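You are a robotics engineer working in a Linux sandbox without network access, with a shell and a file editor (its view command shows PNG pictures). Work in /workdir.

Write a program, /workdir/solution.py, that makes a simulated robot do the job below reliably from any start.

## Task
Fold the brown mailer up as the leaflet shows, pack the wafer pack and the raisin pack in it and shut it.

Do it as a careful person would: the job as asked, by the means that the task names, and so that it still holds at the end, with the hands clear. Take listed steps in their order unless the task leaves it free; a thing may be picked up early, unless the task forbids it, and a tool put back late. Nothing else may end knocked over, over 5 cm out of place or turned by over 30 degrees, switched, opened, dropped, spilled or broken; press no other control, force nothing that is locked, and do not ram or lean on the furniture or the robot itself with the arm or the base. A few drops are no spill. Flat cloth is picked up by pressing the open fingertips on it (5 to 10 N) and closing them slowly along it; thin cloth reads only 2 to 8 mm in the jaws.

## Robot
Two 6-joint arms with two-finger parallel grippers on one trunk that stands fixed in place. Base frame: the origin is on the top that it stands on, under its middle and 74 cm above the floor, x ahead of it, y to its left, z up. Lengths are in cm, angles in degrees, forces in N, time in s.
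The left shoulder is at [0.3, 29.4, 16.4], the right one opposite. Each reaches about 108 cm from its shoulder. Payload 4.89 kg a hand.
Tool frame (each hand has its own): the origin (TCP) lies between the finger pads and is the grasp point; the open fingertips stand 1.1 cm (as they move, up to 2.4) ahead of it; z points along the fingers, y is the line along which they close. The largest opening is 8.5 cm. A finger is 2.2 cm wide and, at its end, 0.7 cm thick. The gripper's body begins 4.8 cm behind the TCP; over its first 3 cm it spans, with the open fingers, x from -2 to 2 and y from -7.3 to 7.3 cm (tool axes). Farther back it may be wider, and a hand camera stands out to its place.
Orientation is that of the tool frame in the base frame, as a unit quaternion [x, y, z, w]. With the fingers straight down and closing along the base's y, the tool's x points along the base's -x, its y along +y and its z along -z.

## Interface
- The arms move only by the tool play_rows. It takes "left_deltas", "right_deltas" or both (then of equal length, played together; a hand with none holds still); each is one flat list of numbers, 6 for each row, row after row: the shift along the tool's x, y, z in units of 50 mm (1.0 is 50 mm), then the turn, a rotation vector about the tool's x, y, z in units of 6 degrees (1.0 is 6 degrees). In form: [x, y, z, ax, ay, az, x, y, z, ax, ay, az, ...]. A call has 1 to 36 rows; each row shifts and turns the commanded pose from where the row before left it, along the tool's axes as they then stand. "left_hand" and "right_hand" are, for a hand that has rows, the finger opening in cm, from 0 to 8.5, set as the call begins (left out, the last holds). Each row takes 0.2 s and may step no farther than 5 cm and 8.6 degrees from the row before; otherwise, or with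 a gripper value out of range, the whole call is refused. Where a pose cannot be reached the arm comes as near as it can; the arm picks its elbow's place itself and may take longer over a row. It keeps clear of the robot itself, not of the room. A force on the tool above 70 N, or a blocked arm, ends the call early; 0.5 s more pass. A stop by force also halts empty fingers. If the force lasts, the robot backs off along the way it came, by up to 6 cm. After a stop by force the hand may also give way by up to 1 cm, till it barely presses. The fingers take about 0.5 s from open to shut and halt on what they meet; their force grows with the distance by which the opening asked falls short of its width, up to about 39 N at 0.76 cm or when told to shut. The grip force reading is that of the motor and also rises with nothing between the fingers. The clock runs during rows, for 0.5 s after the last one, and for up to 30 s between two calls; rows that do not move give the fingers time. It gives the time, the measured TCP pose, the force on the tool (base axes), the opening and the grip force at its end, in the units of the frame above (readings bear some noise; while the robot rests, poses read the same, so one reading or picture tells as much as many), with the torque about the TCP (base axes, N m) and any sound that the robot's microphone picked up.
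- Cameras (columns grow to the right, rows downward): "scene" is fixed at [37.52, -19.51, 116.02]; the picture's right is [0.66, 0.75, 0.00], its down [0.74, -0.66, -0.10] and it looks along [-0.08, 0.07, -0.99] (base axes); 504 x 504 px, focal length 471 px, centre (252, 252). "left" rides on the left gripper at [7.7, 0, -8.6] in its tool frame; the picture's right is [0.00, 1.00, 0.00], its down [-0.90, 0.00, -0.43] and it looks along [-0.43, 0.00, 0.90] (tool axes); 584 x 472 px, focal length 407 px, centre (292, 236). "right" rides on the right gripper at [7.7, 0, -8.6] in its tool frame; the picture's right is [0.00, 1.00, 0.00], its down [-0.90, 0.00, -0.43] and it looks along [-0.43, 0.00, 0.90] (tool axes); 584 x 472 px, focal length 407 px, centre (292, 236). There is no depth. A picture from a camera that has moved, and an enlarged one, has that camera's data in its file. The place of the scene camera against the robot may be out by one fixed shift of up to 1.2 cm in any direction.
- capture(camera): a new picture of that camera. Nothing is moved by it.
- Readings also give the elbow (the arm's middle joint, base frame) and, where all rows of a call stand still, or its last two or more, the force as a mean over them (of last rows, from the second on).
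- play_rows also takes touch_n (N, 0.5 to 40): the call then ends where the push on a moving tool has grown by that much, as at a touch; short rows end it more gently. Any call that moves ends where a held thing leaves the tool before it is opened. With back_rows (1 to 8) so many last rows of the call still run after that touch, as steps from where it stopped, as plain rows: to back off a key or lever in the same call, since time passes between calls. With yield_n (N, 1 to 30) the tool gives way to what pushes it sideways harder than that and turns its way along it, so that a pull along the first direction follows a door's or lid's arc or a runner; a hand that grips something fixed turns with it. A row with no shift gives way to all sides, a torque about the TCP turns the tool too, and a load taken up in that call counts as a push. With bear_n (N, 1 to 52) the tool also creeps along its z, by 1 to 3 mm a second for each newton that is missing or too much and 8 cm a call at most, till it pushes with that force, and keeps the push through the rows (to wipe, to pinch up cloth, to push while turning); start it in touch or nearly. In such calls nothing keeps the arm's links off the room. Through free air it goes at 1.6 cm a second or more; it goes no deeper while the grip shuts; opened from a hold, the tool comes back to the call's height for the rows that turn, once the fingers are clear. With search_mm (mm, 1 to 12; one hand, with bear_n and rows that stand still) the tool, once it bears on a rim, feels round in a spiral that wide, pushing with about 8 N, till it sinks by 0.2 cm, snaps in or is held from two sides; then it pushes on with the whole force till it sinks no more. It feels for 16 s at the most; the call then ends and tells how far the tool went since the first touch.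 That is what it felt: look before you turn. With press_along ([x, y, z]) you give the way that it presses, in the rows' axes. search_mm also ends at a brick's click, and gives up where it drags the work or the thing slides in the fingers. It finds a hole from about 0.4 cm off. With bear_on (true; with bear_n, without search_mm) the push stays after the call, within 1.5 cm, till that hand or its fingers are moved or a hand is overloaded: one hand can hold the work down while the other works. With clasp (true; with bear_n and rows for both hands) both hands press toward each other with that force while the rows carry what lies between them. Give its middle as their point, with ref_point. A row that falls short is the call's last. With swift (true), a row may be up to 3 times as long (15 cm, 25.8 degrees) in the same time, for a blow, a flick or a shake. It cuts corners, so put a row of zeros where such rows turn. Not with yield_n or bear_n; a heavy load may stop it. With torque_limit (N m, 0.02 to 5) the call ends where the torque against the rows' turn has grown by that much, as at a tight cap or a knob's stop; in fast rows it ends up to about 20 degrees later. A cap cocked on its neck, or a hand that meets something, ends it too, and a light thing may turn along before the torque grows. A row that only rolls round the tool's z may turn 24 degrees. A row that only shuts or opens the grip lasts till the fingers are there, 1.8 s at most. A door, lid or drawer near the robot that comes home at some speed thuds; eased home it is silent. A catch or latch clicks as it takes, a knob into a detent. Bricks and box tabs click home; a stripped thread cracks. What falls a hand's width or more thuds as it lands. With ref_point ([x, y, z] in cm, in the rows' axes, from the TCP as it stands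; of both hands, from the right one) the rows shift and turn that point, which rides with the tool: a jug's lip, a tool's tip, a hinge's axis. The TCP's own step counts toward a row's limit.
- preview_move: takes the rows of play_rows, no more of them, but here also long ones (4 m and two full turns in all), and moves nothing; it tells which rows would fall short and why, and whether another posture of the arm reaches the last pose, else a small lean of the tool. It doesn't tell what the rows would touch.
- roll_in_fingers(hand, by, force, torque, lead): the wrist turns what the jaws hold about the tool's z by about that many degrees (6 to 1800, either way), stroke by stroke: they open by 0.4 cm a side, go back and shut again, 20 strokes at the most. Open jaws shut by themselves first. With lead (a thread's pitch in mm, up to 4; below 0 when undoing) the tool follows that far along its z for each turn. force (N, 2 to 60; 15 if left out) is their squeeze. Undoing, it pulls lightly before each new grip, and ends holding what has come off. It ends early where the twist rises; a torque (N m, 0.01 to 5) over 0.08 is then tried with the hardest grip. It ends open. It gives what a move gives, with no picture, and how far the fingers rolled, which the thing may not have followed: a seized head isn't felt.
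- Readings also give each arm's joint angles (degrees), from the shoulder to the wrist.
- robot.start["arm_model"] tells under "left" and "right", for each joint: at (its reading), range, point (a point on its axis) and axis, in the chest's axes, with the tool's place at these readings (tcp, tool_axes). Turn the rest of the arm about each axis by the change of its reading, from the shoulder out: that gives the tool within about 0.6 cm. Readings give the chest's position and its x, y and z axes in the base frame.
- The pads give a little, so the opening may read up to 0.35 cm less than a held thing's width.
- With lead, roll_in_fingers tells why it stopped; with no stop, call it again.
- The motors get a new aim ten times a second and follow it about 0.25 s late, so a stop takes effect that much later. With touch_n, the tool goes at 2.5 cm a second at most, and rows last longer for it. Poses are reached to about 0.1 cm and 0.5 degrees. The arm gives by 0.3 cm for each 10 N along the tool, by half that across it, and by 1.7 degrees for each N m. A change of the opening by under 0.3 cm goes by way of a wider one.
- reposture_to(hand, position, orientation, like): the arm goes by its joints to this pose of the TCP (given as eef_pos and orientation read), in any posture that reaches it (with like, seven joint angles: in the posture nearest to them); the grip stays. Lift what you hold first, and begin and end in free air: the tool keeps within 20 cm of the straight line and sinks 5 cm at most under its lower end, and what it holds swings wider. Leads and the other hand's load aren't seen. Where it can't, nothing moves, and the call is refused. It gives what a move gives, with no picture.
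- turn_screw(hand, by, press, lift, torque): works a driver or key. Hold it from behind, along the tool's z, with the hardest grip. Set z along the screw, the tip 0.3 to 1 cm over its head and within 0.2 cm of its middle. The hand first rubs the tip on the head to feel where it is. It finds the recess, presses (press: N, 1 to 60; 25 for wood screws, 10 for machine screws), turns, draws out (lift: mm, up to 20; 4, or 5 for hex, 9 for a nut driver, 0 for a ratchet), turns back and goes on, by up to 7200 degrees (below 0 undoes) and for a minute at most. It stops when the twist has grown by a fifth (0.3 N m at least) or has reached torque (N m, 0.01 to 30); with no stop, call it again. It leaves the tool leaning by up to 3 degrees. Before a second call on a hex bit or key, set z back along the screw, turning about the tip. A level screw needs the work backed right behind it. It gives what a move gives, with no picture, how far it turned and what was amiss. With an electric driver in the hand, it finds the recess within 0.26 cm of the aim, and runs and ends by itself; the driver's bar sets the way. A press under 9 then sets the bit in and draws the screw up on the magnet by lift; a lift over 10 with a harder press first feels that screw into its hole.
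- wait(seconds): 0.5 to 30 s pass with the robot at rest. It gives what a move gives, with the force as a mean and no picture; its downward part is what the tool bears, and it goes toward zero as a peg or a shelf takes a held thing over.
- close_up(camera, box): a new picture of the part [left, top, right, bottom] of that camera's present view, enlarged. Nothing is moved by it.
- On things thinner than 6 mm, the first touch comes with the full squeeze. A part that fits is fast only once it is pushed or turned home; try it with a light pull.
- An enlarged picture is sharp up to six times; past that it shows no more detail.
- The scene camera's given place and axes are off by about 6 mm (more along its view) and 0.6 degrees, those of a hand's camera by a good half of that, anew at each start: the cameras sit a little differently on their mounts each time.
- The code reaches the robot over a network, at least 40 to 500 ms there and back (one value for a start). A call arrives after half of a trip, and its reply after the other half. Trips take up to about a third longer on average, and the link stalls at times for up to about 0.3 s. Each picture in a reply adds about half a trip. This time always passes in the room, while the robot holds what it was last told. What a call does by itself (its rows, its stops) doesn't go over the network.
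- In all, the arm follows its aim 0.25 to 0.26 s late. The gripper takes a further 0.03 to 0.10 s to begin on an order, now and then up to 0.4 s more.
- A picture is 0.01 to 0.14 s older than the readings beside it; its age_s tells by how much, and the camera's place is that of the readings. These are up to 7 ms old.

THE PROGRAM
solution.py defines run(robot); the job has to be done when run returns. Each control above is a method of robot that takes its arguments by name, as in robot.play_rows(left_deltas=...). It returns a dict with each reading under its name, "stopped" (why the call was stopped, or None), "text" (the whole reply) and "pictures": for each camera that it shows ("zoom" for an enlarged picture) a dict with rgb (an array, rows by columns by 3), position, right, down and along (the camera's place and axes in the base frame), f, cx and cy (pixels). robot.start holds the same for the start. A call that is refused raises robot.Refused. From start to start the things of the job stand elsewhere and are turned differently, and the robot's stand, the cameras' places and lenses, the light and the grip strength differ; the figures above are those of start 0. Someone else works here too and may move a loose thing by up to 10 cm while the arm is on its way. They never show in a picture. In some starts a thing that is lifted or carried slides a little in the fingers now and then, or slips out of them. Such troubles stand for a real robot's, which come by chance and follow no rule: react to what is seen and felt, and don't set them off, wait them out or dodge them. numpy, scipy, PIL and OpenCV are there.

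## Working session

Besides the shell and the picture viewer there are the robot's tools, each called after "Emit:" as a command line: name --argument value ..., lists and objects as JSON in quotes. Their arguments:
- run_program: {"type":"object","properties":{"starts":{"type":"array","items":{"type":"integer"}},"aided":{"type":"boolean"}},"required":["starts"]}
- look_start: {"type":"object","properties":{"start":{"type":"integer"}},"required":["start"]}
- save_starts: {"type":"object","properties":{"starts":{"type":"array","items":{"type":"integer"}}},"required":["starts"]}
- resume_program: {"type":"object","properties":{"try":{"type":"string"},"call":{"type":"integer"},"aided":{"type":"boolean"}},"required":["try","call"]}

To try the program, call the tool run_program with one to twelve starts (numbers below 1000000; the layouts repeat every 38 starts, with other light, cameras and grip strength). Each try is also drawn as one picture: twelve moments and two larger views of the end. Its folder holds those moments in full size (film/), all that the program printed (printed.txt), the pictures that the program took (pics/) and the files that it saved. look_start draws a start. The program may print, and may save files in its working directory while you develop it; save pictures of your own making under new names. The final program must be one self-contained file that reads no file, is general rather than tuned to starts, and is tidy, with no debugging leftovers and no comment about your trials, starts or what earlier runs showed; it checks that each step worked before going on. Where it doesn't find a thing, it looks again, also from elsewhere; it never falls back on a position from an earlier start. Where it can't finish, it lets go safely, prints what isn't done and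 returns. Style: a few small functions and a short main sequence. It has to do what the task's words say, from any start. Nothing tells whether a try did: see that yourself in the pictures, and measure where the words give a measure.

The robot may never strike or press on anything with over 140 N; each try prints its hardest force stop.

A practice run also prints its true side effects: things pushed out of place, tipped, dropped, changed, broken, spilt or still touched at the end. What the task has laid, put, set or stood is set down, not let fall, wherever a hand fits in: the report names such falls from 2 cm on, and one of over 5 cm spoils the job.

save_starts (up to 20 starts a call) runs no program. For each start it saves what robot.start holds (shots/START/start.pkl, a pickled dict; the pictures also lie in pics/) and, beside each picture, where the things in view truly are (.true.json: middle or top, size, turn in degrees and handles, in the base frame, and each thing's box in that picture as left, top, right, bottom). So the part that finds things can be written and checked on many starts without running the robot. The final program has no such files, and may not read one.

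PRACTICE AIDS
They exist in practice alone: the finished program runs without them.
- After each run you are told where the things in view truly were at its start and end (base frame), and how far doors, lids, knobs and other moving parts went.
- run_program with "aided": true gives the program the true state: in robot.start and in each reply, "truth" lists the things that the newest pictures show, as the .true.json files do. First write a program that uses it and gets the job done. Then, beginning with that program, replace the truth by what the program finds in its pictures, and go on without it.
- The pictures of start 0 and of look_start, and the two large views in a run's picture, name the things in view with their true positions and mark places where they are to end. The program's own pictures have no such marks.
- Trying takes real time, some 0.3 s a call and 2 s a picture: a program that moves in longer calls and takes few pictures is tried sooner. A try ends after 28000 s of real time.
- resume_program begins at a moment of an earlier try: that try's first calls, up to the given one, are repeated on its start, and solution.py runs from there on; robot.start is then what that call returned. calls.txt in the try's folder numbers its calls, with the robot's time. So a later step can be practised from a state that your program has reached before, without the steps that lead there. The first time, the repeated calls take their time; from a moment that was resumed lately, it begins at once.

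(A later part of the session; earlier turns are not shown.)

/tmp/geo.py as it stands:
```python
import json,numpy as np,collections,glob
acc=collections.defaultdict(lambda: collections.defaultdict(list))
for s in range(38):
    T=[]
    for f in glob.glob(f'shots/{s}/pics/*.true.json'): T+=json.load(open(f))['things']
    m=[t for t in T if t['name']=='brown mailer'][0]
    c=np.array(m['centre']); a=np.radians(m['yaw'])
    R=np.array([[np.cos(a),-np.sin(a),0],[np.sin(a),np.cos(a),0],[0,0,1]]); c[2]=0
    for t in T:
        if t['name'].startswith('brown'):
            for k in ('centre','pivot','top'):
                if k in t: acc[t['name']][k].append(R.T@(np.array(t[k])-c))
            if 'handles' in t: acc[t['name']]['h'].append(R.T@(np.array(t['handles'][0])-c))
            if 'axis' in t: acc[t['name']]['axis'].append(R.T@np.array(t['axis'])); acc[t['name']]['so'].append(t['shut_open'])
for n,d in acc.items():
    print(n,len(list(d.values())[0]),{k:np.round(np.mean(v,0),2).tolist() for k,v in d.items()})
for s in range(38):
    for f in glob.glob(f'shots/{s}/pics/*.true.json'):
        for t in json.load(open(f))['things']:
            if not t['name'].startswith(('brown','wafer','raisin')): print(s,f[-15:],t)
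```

```bash
cd /workdir; cat dev/lib.py; cat dev/fold.py
```

```text
import numpy as np, json, time
from scipy.spatial.transform import Rotation as Rot
np.set_printoptions(precision=2, suppress=True, linewidth=160)
H=('left','right')
def T(R=np.eye(3),p=(0,0,0)):
    M=np.eye(4); M[:3,:3]=R; M[:3,3]=p; return M
def unit(v):
    v=np.asarray(v,float); return v/np.linalg.norm(v)
def rot(axis,deg): return Rot.from_rotvec(unit(axis)*np.radians(deg)).as_matrix()
def Rz(d): return rot((0,0,1),d)
def aim(z,x):
    z=unit(z); x=np.asarray(x,float); x=unit(x-z*(x@z)); return np.column_stack([x,np.cross(z,x),z])
def down(camdir):
    a=np.radians(camdir); return aim((0,0,-1),(np.cos(a),np.sin(a),0))
def interp(A,B,t):
    w=Rot.from_matrix(A[:3,:3].T@B[:3,:3]).as_rotvec()
    return T(A[:3,:3]@Rot.from_rotvec(w*t).as_matrix(),A[:3,3]+(B[:3,3]-A[:3,3])*t)
def nsteps(A,B,cm,deg):
    w=np.degrees(Rot.from_matrix(A[:3,:3].T@B[:3,:3]).magnitude())
    return max(1,int(np.ceil(max(np.linalg.norm(B[:3,3]-A[:3,3])/cm,w/deg))))
def row(A,B):
    return list(A[:3,:3].T@(B[:3,3]-A[:3,3])/5)+list(np.degrees(Rot.from_matrix(A[:3,:3].T@B[:3,:3]).as_rotvec())/6)
S4=np.diag([1.,-1,1,1])
R0=np.array([[-1.,0,0],[0,0,-1],[0,-1,0]])
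LIM=np.array([[-170,170],[-95,112],[2,164],[-66,273],[-170,170],[-175,175]])
def Rx(d):
    c,s=np.cos(np.radians(d)),np.sin(np.radians(d)); return np.array([[1,0,0],[0,c,-s],[0,s,c]])
def Ry(d):
    c,s=np.cos(np.radians(d)),np.sin(np.radians(d)); return np.array([[c,0,s],[0,1,0],[-s,0,c]])
def Rz(d):
    c,s=np.cos(np.radians(d)),np.sin(np.radians(d)); return np.array([[c,-s,0],[s,c,0],[0,0,1]])
def chain(h,q):
    A=T(Rz(-q[0]),(6,42,16.4)); B=A@T(Ry(q[1]),(0,-13.8,0)); C=B@T(Ry(q[2]),(0,13.1,42.5))
    D=C@T(Ry(-q[3]),(0,0,39.2)); E=D@T(Rx(q[4]),(10,-12.7,0)); F=E@T(Ry(q[5])@R0,(0,-24.2,0))
    return [X if h=='left' else S4@X@S4 for X in (A,B,C,D,E,F)]
def fk(h,q): return chain(h,q)[-1]
def ik(h,P,flip=False):
    if h=='right': P=S4@P@S4
    W=P[:3,3]-24.2*P[:3,2]-(6,42,16.4); r2=W[0]**2+W[1]**2-13.4**2
    if r2<=0: return None
    r=np.sqrt(r2); q1=(np.degrees(np.arctan2(-13.4,r)-np.arctan2(W[1],W[0]))+180)%360-180
    R=Rz(q1)@P[:3,:3]; z=R[:,2]; sg=-1 if flip else 1
    q5=sg*np.degrees(np.arccos(np.clip(-z[1],-1,1))); phi=np.degrees(np.arctan2(-sg*z[0],-sg*z[2]))
    Y=Rx(-q5)@Ry(-phi)@R@R0.T; q6=np.degrees(np.arctan2(Y[0,2],Y[0,0]))
    u,v=r-10*np.cos(np.radians(phi)),W[2]+10*np.sin(np.radians(phi))
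    c=(u*u+v*v-42.5**2-39.2**2)/(2*42.5*39.2)
    if abs(c)>1: return None
    e=np.arccos(c); q2=np.degrees(np.arctan2(u,v)-np.arctan2(39.2*np.sin(e),42.5+39.2*c))
    return np.array([q1,q2,np.degrees(e),(q2+np.degrees(e)-phi+76)%360-76,q5,q6])
def notes(r):
    return ' | '.join(l for l in r['text'].split('\n') if not l.startswith(('stops so far','time_s','left_','right_','chest','left joints allow','right joints allow')))
class Bot:
    def __init__(s,robot):
        s.r=robot; s.take(robot.start); s.n=0; s.things={}; s.take(robot.start); s.cmd={h:s.pose(h) for h in H}
    def take(s,r):
        if 'left_eef_pos' in r: s.last=r
        if hasattr(s,'things'):
            for t in r.get('truth') or []: s.things[t['name']]=t
        s.reply=r
        return r
    def pose(s,h): return T(Rot.from_quat(s.last[h+'_orientation']).as_matrix(),s.last[h+'_eef_pos'])
    def force(s,h): return np.array(s.last[h+'_contact_force'])
    def play(s,paths,grip={},**kw):
        n=max(len(p) for p in paths.values())
        cur={h:s.pose(h) for h in paths}
        for i in range(0,n,36):
            a=dict(kw)
            for h,p in paths.items():
                c=s.cmd[h]; rows=[]
                for k in range(i,min(n,i+36)):
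                    B=p[min(k,len(p)-1)]; rows+=row(c,B); c=B
                a[h+'_deltas']=[float(x) for x in rows]; s.cmd[h]=c
                if h in grip and i==0: a[h+'_hand']=float(grip[h])
            r=s.take(s.r.play_rows(**a)); s.n+=1
            x=notes(r)
            if x and 'as much as was asked' not in x: print('   !',x)
            if 'out of reach' in x or 'blocked' in x or 'passed its limit' in x: s.show('FAIL'); raise SystemExit
            if r['stopped'] or 'bear_n' in kw or 'yield_n' in kw or 'out of reach' in x:
                for h in paths: s.cmd[h]=s.pose(h)
            if r['stopped'] or 'out of reach' in x: break
        return r
    def line(s,h,goals,cm=4,deg=7,start=None):
        c=s.cmd[h] if start is None else start; out=[]
        if isinstance(goals,np.ndarray): goals=[goals]
        for G in goals:
            n=nsteps(c,G,cm,deg); out+=[interp(c,G,(k+1)/n) for k in range(n)]; c=G
        return out
    def go(s,cm=4,deg=7,grip={},kw={},**goals):
        return s.play({h:s.line(h,g,cm,deg) for h,g in goals.items()},grip,**kw)
    def q(s,h): return np.delete(s.last[h+'_joint angles'],2)
    def jline(s,h,goals):
        q=ik(h,s.cmd[h]); out=[]
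        if isinstance(goals,np.ndarray): goals=[goals]
        for G in goals:
            g=ik(h,G); assert g is not None and (g>LIM[:,0]).all() and (g<LIM[:,1]).all(),(h,g)
            n=1
            while True:
                seg=[fk(h,q+(g-q)*k/n) for k in range(n+1)]
                if all(nsteps(a,b,4.2,7.5)==1 for a,b in zip(seg,seg[1:])): break
                n+=1
            out+=seg[1:]; q=g
        return out
    def jgo(s,grip={},**goals):
        return s.play({h:s.jline(h,g) for h,g in goals.items()},grip)
    def mailer(s):
        t=s.things['brown mailer']; return T(Rz(t['yaw']),t['centre'][:2]+[0])
    def wait(s,t): return s.take(s.r.wait(seconds=t))
    def hold(s,h,n=10):
        return s.play({h:[s.cmd[h]]*5},bear_n=n,bear_on=True,press_along=fl(s.cmd[h][:3,:3].T@(0,0,-1)))
    def shift(s,h,d,**k):
        P=s.cmd[h].copy(); P[:3,3]+=d; return s.go(**{h:P},**k)
    def show(s,tag='',hs=H):
        tr={t['name']:t for t in s.reply.get('truth') or []}
        a=' '.join(f"{''.join(w[0] for w in n.split()[2:]) if 'lid'!=n.split()[-1] else 'lid'}={t['now']:.0f}" for n,t in sorted(tr.items()) if 'now' in t and abs(t['now'])>0.5)
        m=tr.get('brown mailer',{})
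        print(f"[{s.n}] {tag} t={s.last['time_s']:.1f}",*[f"{h[0]}:{np.array(s.last[h+'_eef_pos'])} e{s.pose(h)[:3,3]-s.cmd[h][:3,3]} F{s.force(h)} o{s.last[h+'_opening']}" for h in hs],'| M',m.get('centre'),m.get('yaw'),m.get('tilt'),a)
TIP=2.38
def tipped(R,p,off=(0,0,TIP)):
    return T(R,np.asarray(p,float)-R@np.asarray(off,float))
def lean(cam,toward,deg):
    """fingers down, camera toward azimuth cam, then the wrist leans deg toward azimuth toward"""
    a=np.radians(toward)
    return rot((-np.sin(a),np.cos(a),0),deg)@down(cam)

def preview(b,**goals):
    a={}
    for h,G in goals.items(): a[h+'_deltas']=[float(x) for x in row(b.pose(h),G)]
    return b.r.preview_move(**a)
def fl(v): return [float(x) for x in v]
def tipz(o): return 2.38+5.7*(np.sqrt(1-(o/11.4-0.106)**2)-0.9944)
def project(c,P):
    d=np.asarray(P,float)-c['position']; z=d@np.asarray(c['along'])
    return np.stack([c['cx']+c['f']*(d@np.asarray(c['right']))/z,c['cy']+c['f']*(d@np.asarray(c['down']))/z],-1)
def loadpic(f):
    from PIL import Image
    c=json.load(open(f[:-4]+'.json')); c['rgb']=np.array(Image.open(f).convert('RGB')); return c
def rectify(c,O,U,V,u0,u1,v0,v1,s,grid=0):
    import cv2
    u,v=np.meshgrid(np.arange(u0,u1,1/s),np.arange(v1,v0,-1/s))
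    px=(project(c,np.asarray(O)+u[...,None]*np.asarray(U)+v[...,None]*np.asarray(V))-0.5).astype(np.float32)
    im=cv2.remap(c['rgb'],px[...,0],px[...,1],cv2.INTER_CUBIC)
    if grid:
        o=im.copy()
        for a in np.arange(np.ceil(u0/grid)*grid,u1,grid):
            x=int(round((a-u0)*s)); cv2.line(o,(x,0),(x,im.shape[0]),(0,255,255),1); cv2.putText(im,f'{a:g}',(x+1,12),0,0.4,(255,0,0),1)
        for a in np.arange(np.ceil(v0/grid)*grid,v1,grid):
            y=int(round((v1-a)*s)); cv2.line(o,(0,y),(im.shape[1],y),(0,255,255),1); cv2.putText(im,f'{a:g}',(1,y-1),0,0.4,(255,0,0),1)
        im=(im*0.75+o*0.25).astype(np.uint8)
    return im
def sync(b,*hs):
    for h in hs or H: b.cmd[h]=b.pose(h)
up=lambda z:T(p=(0,0,z))
def settle(b,h,G,cm=0.25):
    """reach G as measured"""
    b.go(**{h:G},cm=cm); sync(b,h); e=G[:3,3]-b.pose(h)[:3,3]
    if np.abs(e).max()>0.04: b.go(**{h:G},cm=cm)
def press(b,h,n):
    b.shift(h,(0,0,-0.7),cm=0.12); b.hold(h,n)
def tipin(b,h,M,off): return (np.linalg.inv(M)@b.pose(h)@(*off,1))[:3]
import sys; sys.path.insert(0,'/workdir/dev')
from lib import *
HZ=0.2
FLIPX=np.diag([-1.,1,1,1])
OTHER={'left':'right','right':'left'}
def side(M,s):
    """maps poses written for the +X side to the base frame"""
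    return (lambda G:M@G) if s>0 else (lambda G:M@FLIPX@G@S4)
def finger(cam,toward,deg,p,off=(0,0,TIP)): return tipped(lean(cam,toward,deg),p,off)
def grip(b,h,o,n=2): return b.play({h:[b.cmd[h]]*n},grip={h:o})
def lift(b,h,z=10):
    sync(b,h); b.shift(h,(0,0,z)); sync(b,h)
def hold_down(b,h,G,o=0,n=40,high=12):
    b.jgo(grip={h:o},**{h:up(high)@G}); b.go(**{h:up(0.5)@G}); press(b,h,n)
def edge_lift(b,h,W,length,top,P=0.7,hold=None):
    """W(G): poses in a frame whose origin is on the hinge (table level), flap along +X"""
    off=(-1.1,0,TIP); R=down(0); F=lambda x,z:W(tipped(R,(x,0,z),off))
    b.jgo(grip={h:0},**{h:F(length+1.0,10)}); b.go(**{h:F(length+1.0,1.0)}); sync(b,h); settle(b,h,F(length+1.0,0.1),0.15)
    r=b.go(**{h:F(length-1.0,0.1)},cm=0.15,kw=dict(touch_n=4))
    c=(np.linalg.inv(F(0,0))@b.pose(h))[:3,3]; e=c[0]; print('edge at',round(e,2),'z',round(-c[2],2),r['stopped'])
    arc=lambda a:(lambda r,t:F(r*np.cos(np.radians(a))-t*np.sin(np.radians(a)),HZ+r*np.sin(np.radians(a))+t*np.cos(np.radians(a))))(e-np.interp(a,(0,70,110,150),(P,P,0.4,0.25)),-0.12)
    b.go(**{h:arc(0)},cm=0.2)
    b.play({h:[arc(a) for a in list(np.arange(2,20,3))+list(np.arange(20,top,6))+[top]]})
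    return arc
EAR={-1:[(12.9,-9.0,1.2,-90,-90,15),(12.9,-7.5,1.2,-90,-90,15),(13.4,-5.8,1.2,-90,-60,20),(12.25,-3.2,1.2,-90,-30,25),(10,-1.9,1.2,-90,0,26),(8.2,-1.8,1.2,-90,26,24),(6.9,-2.3,1.2,-90,43,22),(6,-3,1.2,-90,55,19),(5.55,-3.55,1.2,-90,60,18)]}
def ear(b,h,W,sy):
    K=[W(finger(c,a,l,(x,y,z))) for x,y,z,c,a,l in EAR[sy]]
    b.jgo(grip={h:0},**{h:up(10)@K[0]}); b.go(**{h:K[0]})
    for i,k in enumerate(K[1:]): b.go(**{h:k},cm=0.8); b.show(f'ear{i}',[h])
    b.go(**{h:[K[-2],K[-3],K[-4],K[-5]]},cm=1); b.shift(h,(0,0,9)); b.show('ear done',[h])
def jaw(x,z,ln,o,y=-0.7):
    """inner fingertip at (x,z)"""
    return tipped(lean(-90,0,ln),(x,y,z),(0,o/2*-np.sign(down(-90)[0,1]),tipz(o)))
SG=np.sign(down(-90)[0,1])
def jawo(x,z,ln,o,y=-0.7):
    """outer fingertip (pad side) at (x,z)"""
    return tipped(lean(-90,0,ln),(x,y,z),(0,o/2*SG,tipz(o)))
def jawc(x,z,ln,o=0.3,y=-0.7):
    """middle between the fingertips at (x,z)"""
    return tipped(lean(-90,0,ln),(x,y,z),(0,0,tipz(o)))
def cs(a): return np.array([np.cos(np.radians(a)),np.sin(np.radians(a))])
```

```bash
cd /workdir; cat dev/geo.py; cat dev/body.py; cat /tmp/w/c1.py; ls /tmp/w; cat runs/051_start1/printed.txt | cut -c1-260; ls runs/051_start1 runs/051_start1/film
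```

```text
import sys; sys.path.insert(0,'/workdir/dev')
from lib import *
import cv2
HZ=0.2
def about(p,axis,deg):
    R=rot(axis,deg); p=np.array(p,float); return T(R,p-R@p)
def mir(P,sx=1,sy=1): return [(sx*x,sy*y) for x,y in P]
def R_(x0,x1,y0,y1): return [(x0,y0),(x1,y0),(x1,y1),(x0,y1)]
EAR=[(9,5.95),(13.75,5.95),(14.1,6.3),(14.1,10.05),(11.7,11.5),(9,11.75)]
WING=[(8.22,12.15),(9.5,12.55),(10.9,13.4),(12.3,14.8),(13.65,16.7),(13.65,20.2),(8.45,22.2),(8.22,22.2)]
PAN={'base':(None,None,None,R_(-9.33,9.33,-5.65,5.65)),
 'fw':('base',(0,-5.65,HZ),(-1,0,0),R_(-9,9,-11.87,-5.65)),
 'bw':('base',(0,5.65,HZ),(1,0,0),R_(-9,9,5.65,11.93)),
 'lid':('bw',(0,11.93,HZ),(1,0,0),R_(-8.3,8.3,11.93,22.89)),
 'tf':('lid',(0,22.89,HZ),(1,0,0),[(-7.95,22.89),(7.95,22.89),(7.95,27),(6.4,28.55),(-6.4,28.55),(-7.95,27)])}
for s,n in ((1,'r'),(-1,'l')):
    ax=(0,-s,0)
    PAN[n+'fe']=('fw',(9*s,0,HZ),ax,mir(EAR,s,-1)); PAN[n+'be']=('bw',(9*s,0,HZ),ax,mir(EAR,s))
    PAN[n+'lw']=('lid',(8.22*s,0,HZ),ax,mir(WING,s))
    PAN[n+'ow']=('base',(9.33*s,0,HZ),ax,mir(R_(9.33,15.63,-5.78,5.78),s))
    PAN[n+'wt']=(n+'ow',(15.63*s,0,HZ),ax,mir(R_(15.63,16.31,-5.5,5.5),s))
    PAN[n+'iw']=(n+'wt',(16.31*s,0,HZ),ax,mir(R_(16.31,22.4,-5.25,5.25),s))
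def frames(a):
    F={'base':np.eye(4)}
    for n,(p,o,ax,_) in PAN.items():
        if p: F[n]=F[p]@about(o,ax,a.get(n,0))
    return F
def sample(P,d=0.25):
    P=np.array(P,np.float32); g=np.stack(np.meshgrid(np.arange(P[:,0].min(),P[:,0].max(),d),np.arange(P[:,1].min(),P[:,1].max(),d)),-1).reshape(-1,2)
    g=g[[cv2.pointPolygonTest(P,(float(x),float(y)),False)>0 for x,y in g]]
    e=np.concatenate([np.linspace(a,b,int(np.linalg.norm(a-b)/0.1)+2) for a,b in zip(P,np.roll(P,-1,0))])
    g=np.vstack([g,e]); return np.c_[g,np.full(len(g),0.18),np.ones(len(g))]
PTS={n:sample(v[3]) for n,v in PAN.items()}
def boxes(o):
    t=tipz(o); h=o/2; W=6.3+o/8.5; B={}
    for s,n in ((1,'+'),(-1,'-')):
        Y=lambda a,b:sorted((s*a,s*b))
        B['pad'+n]=((-1.1,1.1),Y(h,h+0.7),(t-3.7,t))
        B['back'+n]=((-1.1,1.1),Y(h+0.7,h+1.35),(t-4.2,t-0.7))
        B['knuckle'+n]=((-2,2),Y(h+0.5,h+2.9),(t-6.5,t-4.0))
        B['link'+n]=((-2,2),Y(min(h+0.5,2),max(h+2.9,4.5)),(-4.8,t-5.3))
    B['palm']=((-2,2),(-W,W),(-8.5,-4.6)); B['body']=((-3.5,3.5),(-3.75,3.75),(-16,-8.5))
    B['block']=((-5.7,0),(-2,2),(-11.5,-7.7)); B['cam']=((6.4,9.8),(-1.7,1.7),(-11.3,-7.9)); B['arm']=((0,8),(-0.8,0.8),(-12,-10))
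    B['wrist']=((-4.5,4.5),(-4.5,4.5),(-29,-16))
    return B
def clear(G,o,a,skip=()):
    """smallest gap of every panel to the gripper at pose G (mailer frame)"""
    F=frames(a); I=np.linalg.inv(G); B=boxes(o); names=list(B); A=np.array([B[k] for k in names]); c=A.mean(2); hh=(A[:,:,1]-A[:,:,0])/2; out={}
    for n in PAN:
        if n in skip: continue
        P=(PTS[n]@(I@F[n]).T)[:,:3]; d=np.abs(P[None]-c[:,None])-hh[:,None]
        sd=np.linalg.norm(np.maximum(d,0),axis=2)+np.minimum(d.max(2),0); k,i=np.unravel_index(sd.argmin(),sd.shape)
        out[n]=(sd[k,i]-0.15,names[k],(F[n]@PTS[n][i])[:3])
    lo=min(((G@(x,y,z,1))[2],k) for k,b in B.items() for x in b[0] for y in b[1] for z in b[2]); out['table']=(lo[0],lo[1],np.zeros(3))
    return out
def near(G,o,a,lim=1.0,skip=()):
    return ' '.join(f'{n}:{v[0]:.1f}({v[1]})' for n,v in sorted(clear(G,o,a,skip).items(),key=lambda kv:kv[1][0]) if v[0]<lim)
def draw(a,tools,views=((-60,25),(-90,0.1),(0,0.1),(-90,89.9)),c=(4,0,8),S=9,N=380):
    F=frames(a); polys=[]
    for n,v in PAN.items(): polys.append(((np.c_[v[3],np.full(len(v[3]),0.18),np.ones(len(v[3]))]@F[n].T)[:,:3],(110,160,200)))
    for G,o in tools:
        for k,b in boxes(o).items():
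            for ax in range(3):
                for sd in (0,1):
                    u,w=[i for i in range(3) if i!=ax]; P=np.zeros((4,4)); P[:,3]=1; P[:,ax]=b[ax][sd]
                    P[:,u]=[b[u][0],b[u][1],b[u][1],b[u][0]]; P[:,w]=[b[w][0],b[w][0],b[w][1],b[w][1]]; polys.append(((P@G.T)[:,:3],(150,150,150)))
    ims=[]
    for az,el in views:
        d=Rz(az)@Ry(-el)@(1,0,0); r=unit(np.cross((0,0,1),d)); u=np.cross(d,r); im=np.full((N,N,3),255,np.uint8)
        for P,col in sorted(polys,key=lambda p:p[0].mean(0)@d):
            q=np.round(np.c_[N/2+S*(P-c)@r,N/2-S*(P-c)@u]).astype(np.int32); o=im.copy(); cv2.fillPoly(o,[q],col); im=(0.6*o+0.4*im).astype(np.uint8); cv2.polylines(im,[q],True,(0,0,0))
        ims.append(im)
    return np.hstack(ims)
STN=((T(Rz(90),(22,-7,0)),'left'),(T(Rz(-90),(22,7,0)),'right'))
def reach(G,st=STN):
    out=[]
    for m,h in st:
        q=ik(h,m@G); W=(m@G)@(0,0,-24.2,1)
        bad=q is None or (q<LIM[:,0]+3).any() or (q>LIM[:,1]-2).any()
        out.append(f"{np.round(q).astype(int) if q is not None else None} r{np.hypot(W[0]-6,abs(W[1])-42):.0f}{' BAD' if bad else ''}")
    return ' '.join(out)
def touch(R,a,n,p0,d,o=0,off=(0,0,TIP)):
    """slide tip from p0 along d until panel n is touched"""
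    p=np.array(p0,float); sk=[k for k in PAN if k!=n]
    for i in range(60):
        g=clear(tipped(R,p,off),o,a,sk)[n]
        if abs(g[0])<0.01: break
        p+=d*g[0]*0.8
    return p,g
import sys; sys.path.insert(0,'/workdir/dev')
from lib import *
def capsules(h,q):
    A,B,C,D,E,F=chain(h,q); m=np.array([1,1 if h=='left' else -1,1])
    P=lambda X,*p:X[:3,:3]@(m*p)+X[:3,3]
    return {'sh':(P(A,0,0,-10),P(A,0,0,2),6),'u1':(P(B,0,10,0),P(B,0,-2,0),6),'u2':(P(B,0,0,0),P(B,0,0,40),5),
     'f1':(P(C,0,-14,0),P(C,0,-2,0),5.5),'f2':(P(C,0,0,1),P(C,0,0,39),3.8),'w1':(P(D,0,2,0),P(D,0,-12,0),4),
     'w2':(P(D,-1,-12.7,0),P(D,11,-12.7,0),4),'w3':(P(F,0,0,-26.2),P(F,0,0,-14.2),4),'g':(P(F,0,0,-14),P(F,0,0,-8),3.75),
     'palm':(P(F,0,-4.3,-6.3),P(F,0,4.3,-6.3),2.2),'cam':(P(F,8.1,0,-9.6),P(F,8,0,-9.7),2),'tip':(P(F,0,0,-5),P(F,0,0,1),2)}
def segd(a,b):
    t=np.linspace(0,1,41)[:,None]; P=a[0]+(a[1]-a[0])*t; d=b[1]-b[0]
    s=np.clip((P-b[0])@d/(d@d),0,1)[:,None]; return np.linalg.norm(P-b[0]-s*d,axis=1).min()-a[2]-b[2]
POST={'post':(np.array([0,0,0.]),np.array([0,0,120.]),2),'foot':(np.array([0,0,0.]),np.array([0,0,10.]),5)}
def selfgaps(h,q):
    c=capsules(h,q); out={}
    for a in ('f2','w1','w2','w3','g','palm','cam'):
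        for b in ('sh','u1','u2'):
            if (a,b)!=('f2','u2'): out[a+'-'+b]=segd(c[a],c[b])
    for a in ('g','cam','palm'): out[a+'-f2']=segd(c[a],c['f2'])
    for a in c:
        for b in POST: out[a+'-'+b]=segd(c[a],POST[b])
    return out
def crossgaps(ql,qr):
    l,r=capsules('left',ql),capsules('right',qr); return {a+'-'+b:segd(l[a],r[b]) for a in l for b in r}
def least(d,n=4): return ' '.join(f'{k}:{v:.1f}' for k,v in sorted(d.items(),key=lambda kv:kv[1])[:n])
import sys; sys.path.insert(0,'/workdir/dev')
from seq import *
from body import *
def rep(tag,**G):
    q={h:ik(h,g) for h,g in G.items()}
    s=tag
    for h in q:
        if q[h] is None: s+=f' {h} NONE'; continue
        bad=((q[h]<LIM[:,0]+3)|(q[h]>LIM[:,1]-2)).any()
        s+=f" | {h[0]} {np.round(q[h]).astype(int)}{' BAD' if bad else ''} {least(selfgaps(h,q[h]),2)}"
    if len(q)==2 and all(v is not None for v in q.values()): s+=' X '+least(crossgaps(q['left'],q['right']),1)
    print(s)
def hb(M,x,y,cam=-90,ln=0): return M@tipped(lean(cam,cam,ln),(x,y,0.3),(0,0,1.1))
if __name__=='__main__':
    L=flat(27,10.5,83.5)
    for X0 in (0,4):
      for c in (1,-1):
        F=L@flat(X0,22.89,90)
        rep(f'flap X0={X0} c={c}',left=pad(F,c,(6.66,0)),right=hb(L,-4,0,-90,15))
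        for lam in (40,75):
            p=17.24*cs(lam); F=L@T(Rz(90),(X0,5.65+p[0],p[1])); rep(f'  lam {lam}',left=pad(F,c,(0,3.3),0,0.3,0),right=hb(L,-4,0,-90,15))
        S=flat(25,0,90)
        for lam in (75,120,162):
            p=17.24*cs(lam); F=S@T(Rz(90),(X0,5.65+p[0],p[1])); rep(f'  S lam {lam}',left=pad(F,c,(0,3.3),0,0.3,0),right=hb(S,-20.5,0,180,0))
a.png
c1.py
t.py
[0] start t=0.0 l:[40.74 63.56 36.1 ] e[0. 0. 0.] F[ 0.5 -0.1  0.9] o8.51 r:[ 54.98 -24.04  32.11] e[0. 0. 0.] F[-0.6  0.7 -0.9] o8.51 | M [21.0, 3.2, 0.2] 86.0 0 
[5] held t=12.2 l:[15.16  5.96  1.59] e[0. 0. 0.] F[-6.   4.1 42.1] o8.55 | M [21.0, 3.2, 0.2] 86.0 0 
edge off -0.05 True
[10] pressed 0.50 t=22.5 r:[30.03 -2.48  2.46] e[ 0.39 -0.06  0.12] F[10.3 -3.6  0.6] o5.16 | M [21.0, 3.2, 0.2] 86.0 0 fw=1
[11] pressed 0.67 t=23.7 r:[29.98 -2.49  2.48] e[ 0.51 -0.09  0.14] F[13.9 -1.6  0.2] o5.16 | M [21.0, 3.1, 0.2] 85.0 0 fw=1
[12] arc t=27.3 r:[26.45 -2.22  8.  ] e[ 0.22 -0.04  0.23] F[ 5.6 -3.8  6.4] o5.12 | M [21.0, 3.1, 0.2] 85.0 0 fw=64
[13] again t=29.5 r:[29.53 -2.43  2.89] e[ 0.1  -0.03  0.09] F[0.5 0.  0.9] o5.02 | M [21.0, 3.1, 0.2] 85.0 0 fw=29
[14] up t=32.0 r:[24.44 -2.06  6.55] e[ 0.01 -0.01  0.06] F[ 3.4 -0.7  2.1] o5.05 | M [21.0, 3.1, 0.2] 85.0 0 fw=84
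[15] centred t=33.5 r:[26.18 -2.22  6.35] e[-0.05 -0.04  0.14] F[ 2.  -0.1 -1.6] o5.05 | M [21.0, 3.1, 0.2] 85.0 0 fw=68
[16] pinched t=35.0 r:[26.23 -2.22  6.46] e[-0.   -0.04  0.25] F[0.6 3.2 3.4] o0.32 | M [21.0, 3.1, 0.2] 85.0 0 fw=90
[19] at L t=40.0 l:[25.25 21.88 25.23] e[ 0.25 -0.12  0.23] F[ 0.1 -0.2 -0.3] o8.54 r:[31.94  4.88  6.45] e[-0.05 -0.02  0.24] F[-1.3 -1.8  4.4] o0.33 | M [26.8, 10.4, 0.2] 84.0 0 fw=89
[25] held t=50.3 r:[24.65  7.58  1.51] e[0. 0. 0.] F[-8.6 -7.6 39.6] o8.59 | M [24.8, 10.6, 0.2] 83.0 0 fw=50
edge off 0.8 True
[31] pressed 0.50 t=60.5 l:[-1.36 15.34  2.35] e[-0.01  0.06  0.01] F[-3.  -0.2  3.8] o5.07 | M [24.9, 10.6, 0.2] 83.0 0 fw=50
[32] pressed 1.00 t=62.0 l:[-0.98 15.3   2.33] e[-0.13  0.09 -0.01] F[-3.5  0.4  4.2] o5.07 | M [24.9, 10.6, 0.2] 83.0 0 fw=50
[33] pressed 1.50 t=63.6 l:[-0.69 15.3   2.28] e[-0.33  0.15 -0.06] F[-14.1   2.3   5.9] o5.26 | M [25.0, 10.6, 0.2] 82.0 0 fw=50
[34] arc t=67.2 l:[ 1.67 15.05  6.7 ] e[-0.24  0.22 -0.01] F[-8.9  7.4  6.6] o5.18 | M [25.3, 10.6, 0.2] 82.0 0 fw=50 tf=51
[35] again t=69.4 l:[-1.02 15.25  2.47] e[ 0.17 -0.01 -0.09] F[0.2 0.6 0.1] o5.02 | M [25.3, 10.6, 0.2] 82.0 0 fw=50 tf=20
[36] up t=72.0 l:[ 3.31 14.72  5.92] e[-0.01  0.09 -0.01] F[-3.5 -0.6  2. ] o5.09 | M [25.3, 10.6, 0.2] 82.0 0 fw=50 tf=71
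[37] centred t=73.4 l:[ 1.42 15.04  5.62] e[-0.06  0.15 -0.03] F[-0.8  0.6  0.4] o5.02 | M [25.3, 10.6, 0.2] 82.0 0 bw=2 fw=50 lid=2 tf=44
[38] pinched t=75.0 l:[ 1.93 14.9   5.84] e[0.45 0.01 0.19] F[12.7 -1.7  3. ] o0.53 | M [25.2, 10.6, 0.2] 82.0 0 fw=50 tf=81
[39] lam 10 t=76.4 l:[ 2.28 14.87  8.62] e[ 0.54  0.02 -0.03] F[14.9 -4.5 -2.4] o0.4 | M [25.1, 10.7, 0.2] 82.0 0 bw=7 fw=50 lid=4 tf=73
[40] lam 20 t=77.8 l:[ 2.93 14.89 10.66] e[ 0.42  0.15 -0.89] F[ 12.   -3.3 -25.9] o0.38 | M [25.1, 10.7, 0.2] 82.0 0 bw=12 fw=50 llw=-34 low=1 lid=6 tf=68
[41] lam 35 t=79.4 l:[ 4.89 14.57 15.2 ] e[ 0.33  0.12 -0.34] F[12.3 -2.6 -8.8] o0.38 | M [25.1, 10.9, 0.2] 83.0 0 bw=30 fw=50 llw=-76 low=1 lid=4 tf=52
[42] lam 55 t=81.2 l:[ 8.91 14.04 19.45] e[ 0.15  0.18 -0.33] F[  7.1  -1.6 -10.6] o0.34 | M [25.1, 10.9, 0.2] 83.0 0 bw=48 fw=50 llw=-38 low=1 lid=7 tf=34
[43] lam 75 t=83.0 l:[14.12 13.35 22.22] e[-0.01  0.24 -0.09] F[ 0.8  4.2 -5.4] o0.34 | M [25.1, 10.8, 0.2] 83.0 0 bw=67 fw=50 llw=-38 low=1 lid=7 tf=16
[46] at S t=89.6 l:[14.05  1.16 22.4 ] e[-0.03  0.16  0.09] F[-0.1  0.3  0.8] o0.3 r:[ 30.   -21.93  25.19] e[-0.    0.07  0.19] F[-0.7  0.4 -0.8] o8.53 | M [30.5, 0.0, 1.8] 90.0 16 bw=33 llw=-38 low=1 lid=2 tf=39
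runs/051_start1:
calls.txt
film
film.png
pics
printed.txt
solution.py

runs/051_start1/film:
00_0s.png
01_8s.png
02_21s.png
03_27s.png
04_33s.png
05_40s.png
06_52s.png
07_59s.png
08_67s.png
09_73s.png
10_87s.png
11_90s.png
```

View /workdir/start0/pics/000_scene.png

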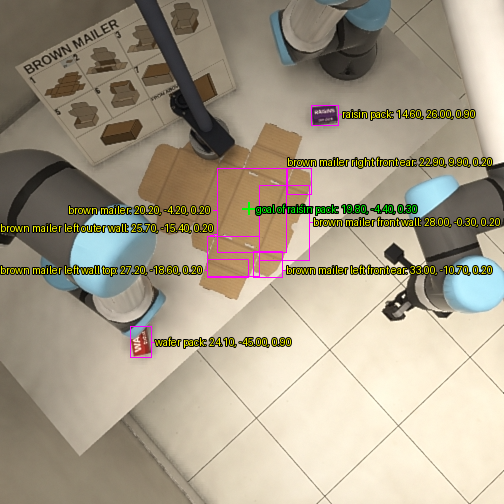

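```bash
cd /workdir; cat dev/lay.py dev/top.py dev/sheet.py; ls shots/0 shots/0/pics; python -c "
import json
print(json.dumps(json.load(open('shots/0/pics/000_scene.true.json')),indent=0)[:3000])"
```

```text
import json,glob,numpy as np
def things(s):
    out={}
    for f in glob.glob(f'/workdir/shots/{s}/pics/*.true.json'):
        for t in json.load(open(f))['things']: out[t['name']]=t
    return out
if __name__=='__main__':
    for s in range(38):
        T=things(s); r=[]
        for n in ('brown mailer','wafer pack','raisin pack'):
            t=T.get(n); r.append(f"{t['centre'][0]:5.1f} {t['centre'][1]:5.1f} {t['yaw']:5.0f}" if t else ' '*17)
        o=[(n,t.get('centre'),t.get('yaw'),t.get('size')) for n,t in T.items() if not n.startswith(('brown','wafer','raisin'))]
        print(s,' | '.join(r),o)
import sys; sys.path.insert(0,'/workdir/dev')
import cv2, numpy as np
from lay import things
half=[(0,-11.87),(9,-11.87),(9,-11.75),(11.7,-11.5),(14.05,-10.05),(14.05,-5.9),(9.3,-5.85),(15.63,-5.78),(16.3,-5.35),(22.5,-5.1),(22.5,5.1),(16.3,5.35),(15.63,5.78),(9.3,5.85),(14.1,5.95),(14.1,10.05),(11.7,11.5),(9,11.75),(8.45,11.93),(8.22,12.15),(9.5,12.55),(10.9,13.4),(12.3,14.8),(13.65,16.7),(13.65,20.2),(8.45,22.2),(8.45,22.89),(7.95,22.89),(7.95,27),(6.4,28.55),(0,28.55)]
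OUT=np.array(half+[(-x,y) for x,y in half[::-1]])
def place(P,x,y,yaw):
    c,s=np.cos(np.radians(yaw)),np.sin(np.radians(yaw)); return P@np.array([[c,s],[-s,c]])+(x,y)
def rect(a,b): return np.array([(-a,-b),(a,-b),(a,b),(-a,b)])/2
K=2.4
def px(P): P=np.atleast_2d(P); return np.round(np.stack([(70-P[:,1])*K,(65-P[:,0])*K],1)).astype(np.int32)
def view(s,extra=None):
    im=np.full((int(95*K),int(140*K),3),255,np.uint8)
    for x in range(-20,65,10): cv2.line(im,tuple(px((x,70))[0]),tuple(px((x,-70))[0]),(225,225,225))
    for y in range(-60,70,10): cv2.line(im,tuple(px((65,y))[0]),tuple(px((-30,y))[0]),(225,225,225))
    for n,t in things(s).items():
        if n=='brown mailer': cv2.fillPoly(im,[px(place(OUT,*t['centre'][:2],t['yaw']))],(110,160,200))
        elif n in('wafer pack','raisin pack','mailer leaflet'): cv2.fillPoly(im,[px(place(rect(*t['size'][:2]),*t['centre'][:2],t['yaw']))],{'w':(0,0,220),'r':(160,0,120),'m':(150,150,150)}[n[0]])
    for c,r in (((0,0),5),((6,42),7.5),((6,-42),7.5)): cv2.circle(im,tuple(px(c)[0]),int(r*K),(0,0,0),1)
    if extra is not None: cv2.polylines(im,[px(place(OUT,*extra))],True,(0,140,0))
    cv2.putText(im,str(s),(4,16),0,0.6,(0,0,0),2); cv2.rectangle(im,(0,0),(im.shape[1]-1,im.shape[0]-1),(0,0,0))
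    return im
if __name__=='__main__':
    ims=[view(int(s)) for s in sys.argv[1:]]
    while len(ims)%4: ims.append(ims[0]*0)
    cv2.imwrite('/tmp/a.png',np.vstack([np.hstack(ims[i:i+4]) for i in range(0,len(ims),4)]))
import sys,glob
from PIL import Image
out=sys.argv[1]; cols=int(sys.argv[2]); sc=float(sys.argv[3]); fs=sys.argv[4:]
ims=[Image.open(f).convert('RGB') for f in fs]
w=int(max(i.width for i in ims)*sc); h=int(max(i.height for i in ims)*sc)
W=Image.new('RGB',(w*cols,h*((len(ims)+cols-1)//cols)))
for k,i in enumerate(ims): W.paste(i.resize((int(i.width*sc),int(i.height*sc)),Image.LANCZOS),((k%cols)*w,(k//cols)*h))
W.save(out); print(fs)
shots/0:
pics
start.pkl

shots/0/pics:
000_left.json
000_left.png
000_left.true.json
000_right.json
000_right.png
000_right.true.json
000_scene.json
000_scene.png
000_scene.true.json
{
"time_s": 0.0,
"things": [
{
"name": "brown mailer",
"centre": [
20.2,
-4.2,
0.2
],
"size": [
18.6,
11.3,
0.3
],
"yaw": 116.0,
"tilt": 0,
"foot_top_z": [
0.0,
0.3
],
"box": [
217,
168,
286,
252
]
},
{
"name": "wafer pack",
"centre": [
24.1,
-45.0,
0.9
],
"size": [
11.5,
4.0,
1.8
],
"yaw": 150.0,
"tilt": 0,
"foot_top_z": [
0.0,
1.8
],
"box": [
130,
326,
151,
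357
]
},
{
"name": "brown mailer inside",
"top": [
19.8,
-4.4,
0.3
],
"size": [
14.2,
8.6
],
"yaw": 116.0
},
{
"name": "raisin pack",
"centre": [
14.6,
26.0,
0.9
],
"size": [
6.2,
4.2,
1.8
],
"yaw": 54.0,
"tilt": 0,
"foot_top_z": [
0.0,
1.8
],
"box": [
311,
105,
338,
125
]
},
{
"name": "brown mailer left front ear",
"centre": [
33.0,
-10.7,
0.2
],
"handles": [
[
33.5,
-12.6,
0.2
]
],
"moves": "turns",
"axis": [
-0.9,
-0.44,
0.0
],
"pivot": [
32.1,
-8.4,
0.2
],
"now": -0.0,
"shut_open": [
90.0,
0.0
],
"box": [
253,
251,
282,
277
]
},
{
"name": "brown mailer front wall",
"centre": [
28.0,
-0.3,
0.2
],
"moves": "turns",
"axis": [
0.44,
-0.9,
0.0
],
"pivot": [
25.2,
-1.7,
0.2
],
"now": 0.0,
"shut_open": [
90.0,
0.0
],
"box": [
259,
185,
309,
260
]
},
{
"name": "brown mailer right front ear",
"centre": [
22.9,
9.9,
0.2
],
"handles": [
[
21.7,
11.5,
0.2
]
],
"moves": "turns",
"axis": [
0.9,
0.44,
0.0
],
"pivot": [
24.2,
7.8,
0.2
],
"now": -0.0,
"shut_open": [
90.0,
0.0
],
"box": [
287,
168,
311,
194
]
},
{
"name": "brown mailer left outer wall",
"centre": [
25.7,
-15.4,
0.2
],
"moves": "turns",
"axis": [
-0.9,
-0.44,
0.0
],
"pivot": [
24.3,
-12.6,
0.2
],
"now": -0.0,
"shut_open": [
90.0,
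0.0
],
"box": [
207,
236,
259,
276
]
},
{
"name": "brown mailer left wall top",
"centre": [
27.2,
-18.6,
0.2
],
"moves": "turns",
"axis": [
-0.9,
-0.44,
0.0
],
"pivot": [
27.0,
-18.2,
0.2
],
"now": 0.0,
"shut_open": [
90.0,
0.0
],
"box": [
207,
259,
248,
277
]
}
]
}
```

View /workdir/runs/051_start1/film.png

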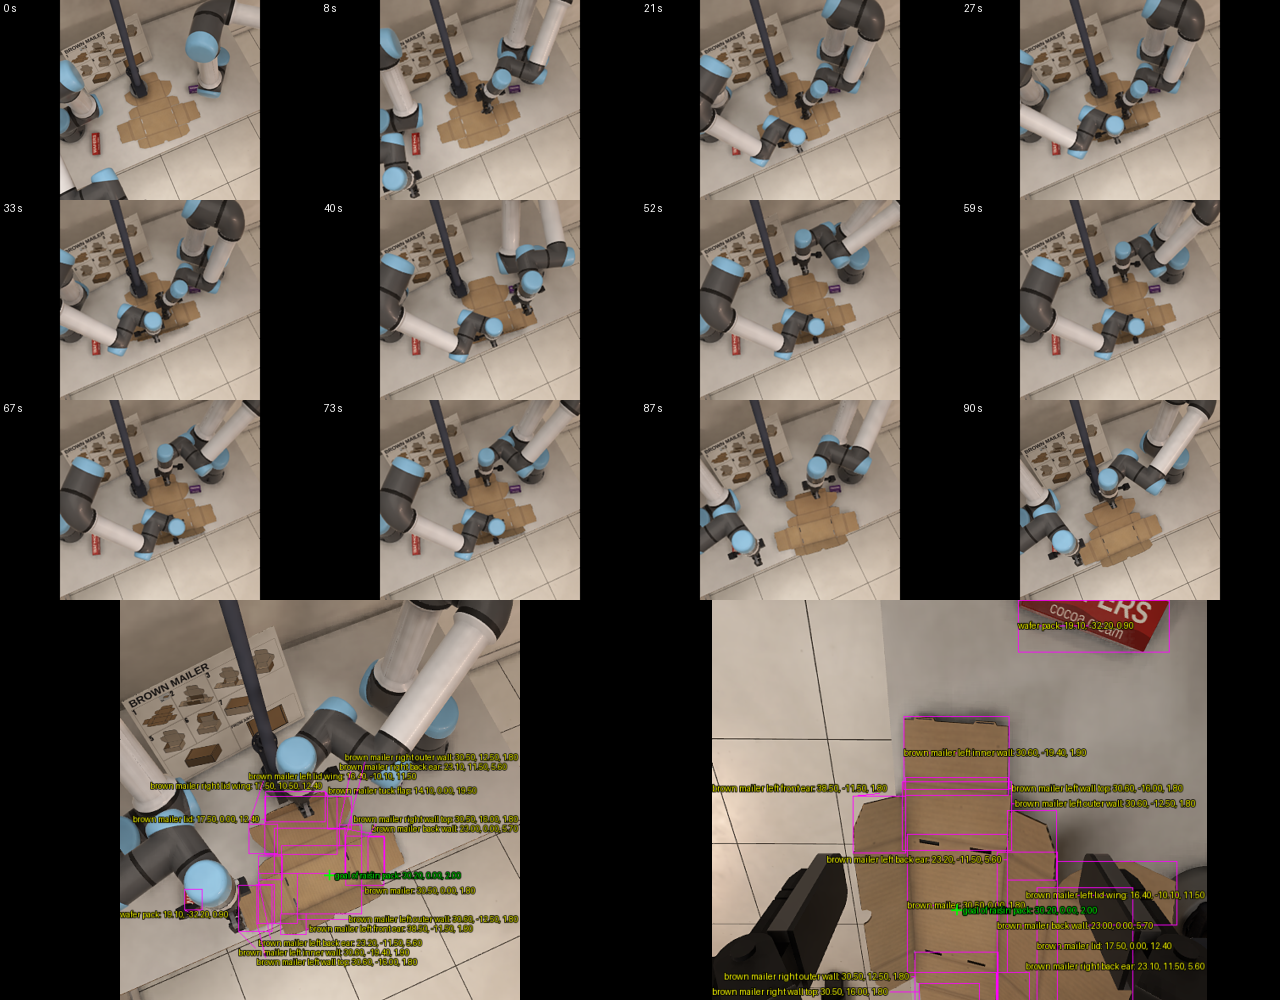

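```bash
cd /workdir; python dev/lay.py | cut -c1-170; python dev/top.py 0 1 2 3 4 5 6 7 8 9 10 11 12 13 14 15 16 17 18 19; cp /tmp/a.png /tmp/w/l1.png; python dev/top.py 20 21 22 23 24 25 26 27 28 29 30 31 32 33 34 35 36 37; cp /tmp/a.png /tmp/w/l2.png
```

```text
0  20.2  -4.2   116 |  24.1 -45.0   150 |  14.6  26.0    54 []
1  21.0   3.2    86 |  19.1 -32.2   162 |  12.1  28.7    75 []
2  23.4   1.5    79 |   4.3 -23.6  -137 |  12.0  24.4     4 []
3  11.4  12.9   -92 |  32.3  46.7    67 |                   [('mailer leaflet', [51.6, 21.2, 13.3], -78.0, [42.0, 19.3, 26.5])]
4  25.2  -0.4    95 |  21.2 -43.3   131 |  23.7  37.1    -5 []
5  29.7  -0.6    94 |  29.3 -33.9   156 |  23.6  42.6  -154 []
6  16.3   7.2    84 |  22.5 -25.5   172 |  19.5  36.7   -61 []
7  28.4   5.2    69 |  23.8 -33.2    87 |  24.9  32.3   -28 []
8  11.8   9.8   -91 |  23.8  39.0  -170 |  13.7 -24.8    22 [('mailer leaflet', [52.1, 10.2, 13.3], -99.0, [42.0, 19.3, 26.5])]
9  20.3  -1.1   121 |  10.4 -27.7   -47 |  14.4  24.7   116 []
10  22.7   3.5   108 |  20.3 -25.2  -175 |  27.8  35.8  -163 []
11  28.1   8.2    95 |   8.0 -26.7  -161 |  14.5  29.9    90 []
12  17.0   4.3    89 |  26.9 -27.5    26 |  17.8  36.5   130 []
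13  24.7   9.5   107 |  22.8 -32.3  -167 |  20.8  39.0     1 []
14  16.5   0.3    68 |  16.3 -31.7    69 |  13.4  21.3   166 []
15  18.4   9.5    58 |  22.1 -26.5   -86 |                   []
16  23.0   4.9    79 |  11.3 -26.0    72 |  -0.5  26.5   141 []
17   5.0 -21.1  -128 |   6.8  12.9  -156 |                   [('mailer leaflet', [45.8, -7.5, 13.3], -78.0, [42.0, 19.3, 26.5])]
18   0.0  17.4   -70 |  25.1  51.0   156 |  22.7 -19.8    79 [('mailer leaflet', [47.2, 11.3, 13.3], -81.0, [42.0, 19.3, 26.5])]
19  24.2   1.6    71 |                   |  24.1  29.0   -84 []
20  22.7   1.0    64 |  28.6 -32.3   163 |  32.0  32.5   119 []
21  22.1  -6.1    68 |   3.9 -26.9   -88 |  23.5  37.3  -160 []
22  23.7 -12.0    75 |  33.2 -38.3   -79 |  22.5  30.6    48 []
23  15.1   5.6    68 |   0.9 -26.5   -56 |  20.6  37.6   -91 []
24  27.5  -6.3    77 |                   |  23.0  33.6   -99 []
25  24.4   2.2   116 |  15.3 -26.8   129 |  28.5  36.5   -52 []
26  24.1   9.4   114 |  15.4 -23.7    71 |                   []
27   3.6  21.3  -107 |  26.7  40.0    22 |  13.0  -6.1    10 [('mailer leaflet', [48.4, 2.0, 13.3], -89.0, [42.0, 19.3, 26.5])]
28  22.5   5.2   107 |   9.9 -26.2  -124 |  24.6  38.6   135 []
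29  24.9  11.2    88 |   7.1 -21.7    42 |  19.8  40.1   130 []
30  18.6  10.0    75 |  13.8 -21.3    91 |                   []
31  24.1  -3.3    82 |  27.8 -35.1    61 |  18.7  28.5   177 []
32  20.1  -4.6    98 |  -0.3 -29.1   -40 |   2.2  27.4   -69 []
33   0.9  17.6  -107 |  29.2  49.3    37 |   7.9 -20.4    50 [('mailer leaflet', [46.0, 3.1, 13.3], -89.0, [42.0, 19.3, 26.5])]
34  16.9 -11.1   110 |  15.7 -62.7   -44 |  23.0  13.1    12 []
35   7.6  18.0   -62 |  23.8  54.4   173 |  27.4 -16.0   150 [('mailer leaflet', [47.1, 7.4, 13.3], -96.0, [42.0, 19.3, 26.5])]
36  12.8  -6.9   -96 |  13.1  26.3   158 |  20.6 -40.7    24 [('mailer leaflet', [52.6, -10.2, 13.3], -101.0, [42.0, 19.3, 26.5])]
37   3.6 -20.9   -77 |  23.9  19.9   163 |  21.0 -39.1    71 [('mailer leaflet', [44.5, -11.6, 13.3], -90.0, [42.0, 19.3, 26.5])]
```

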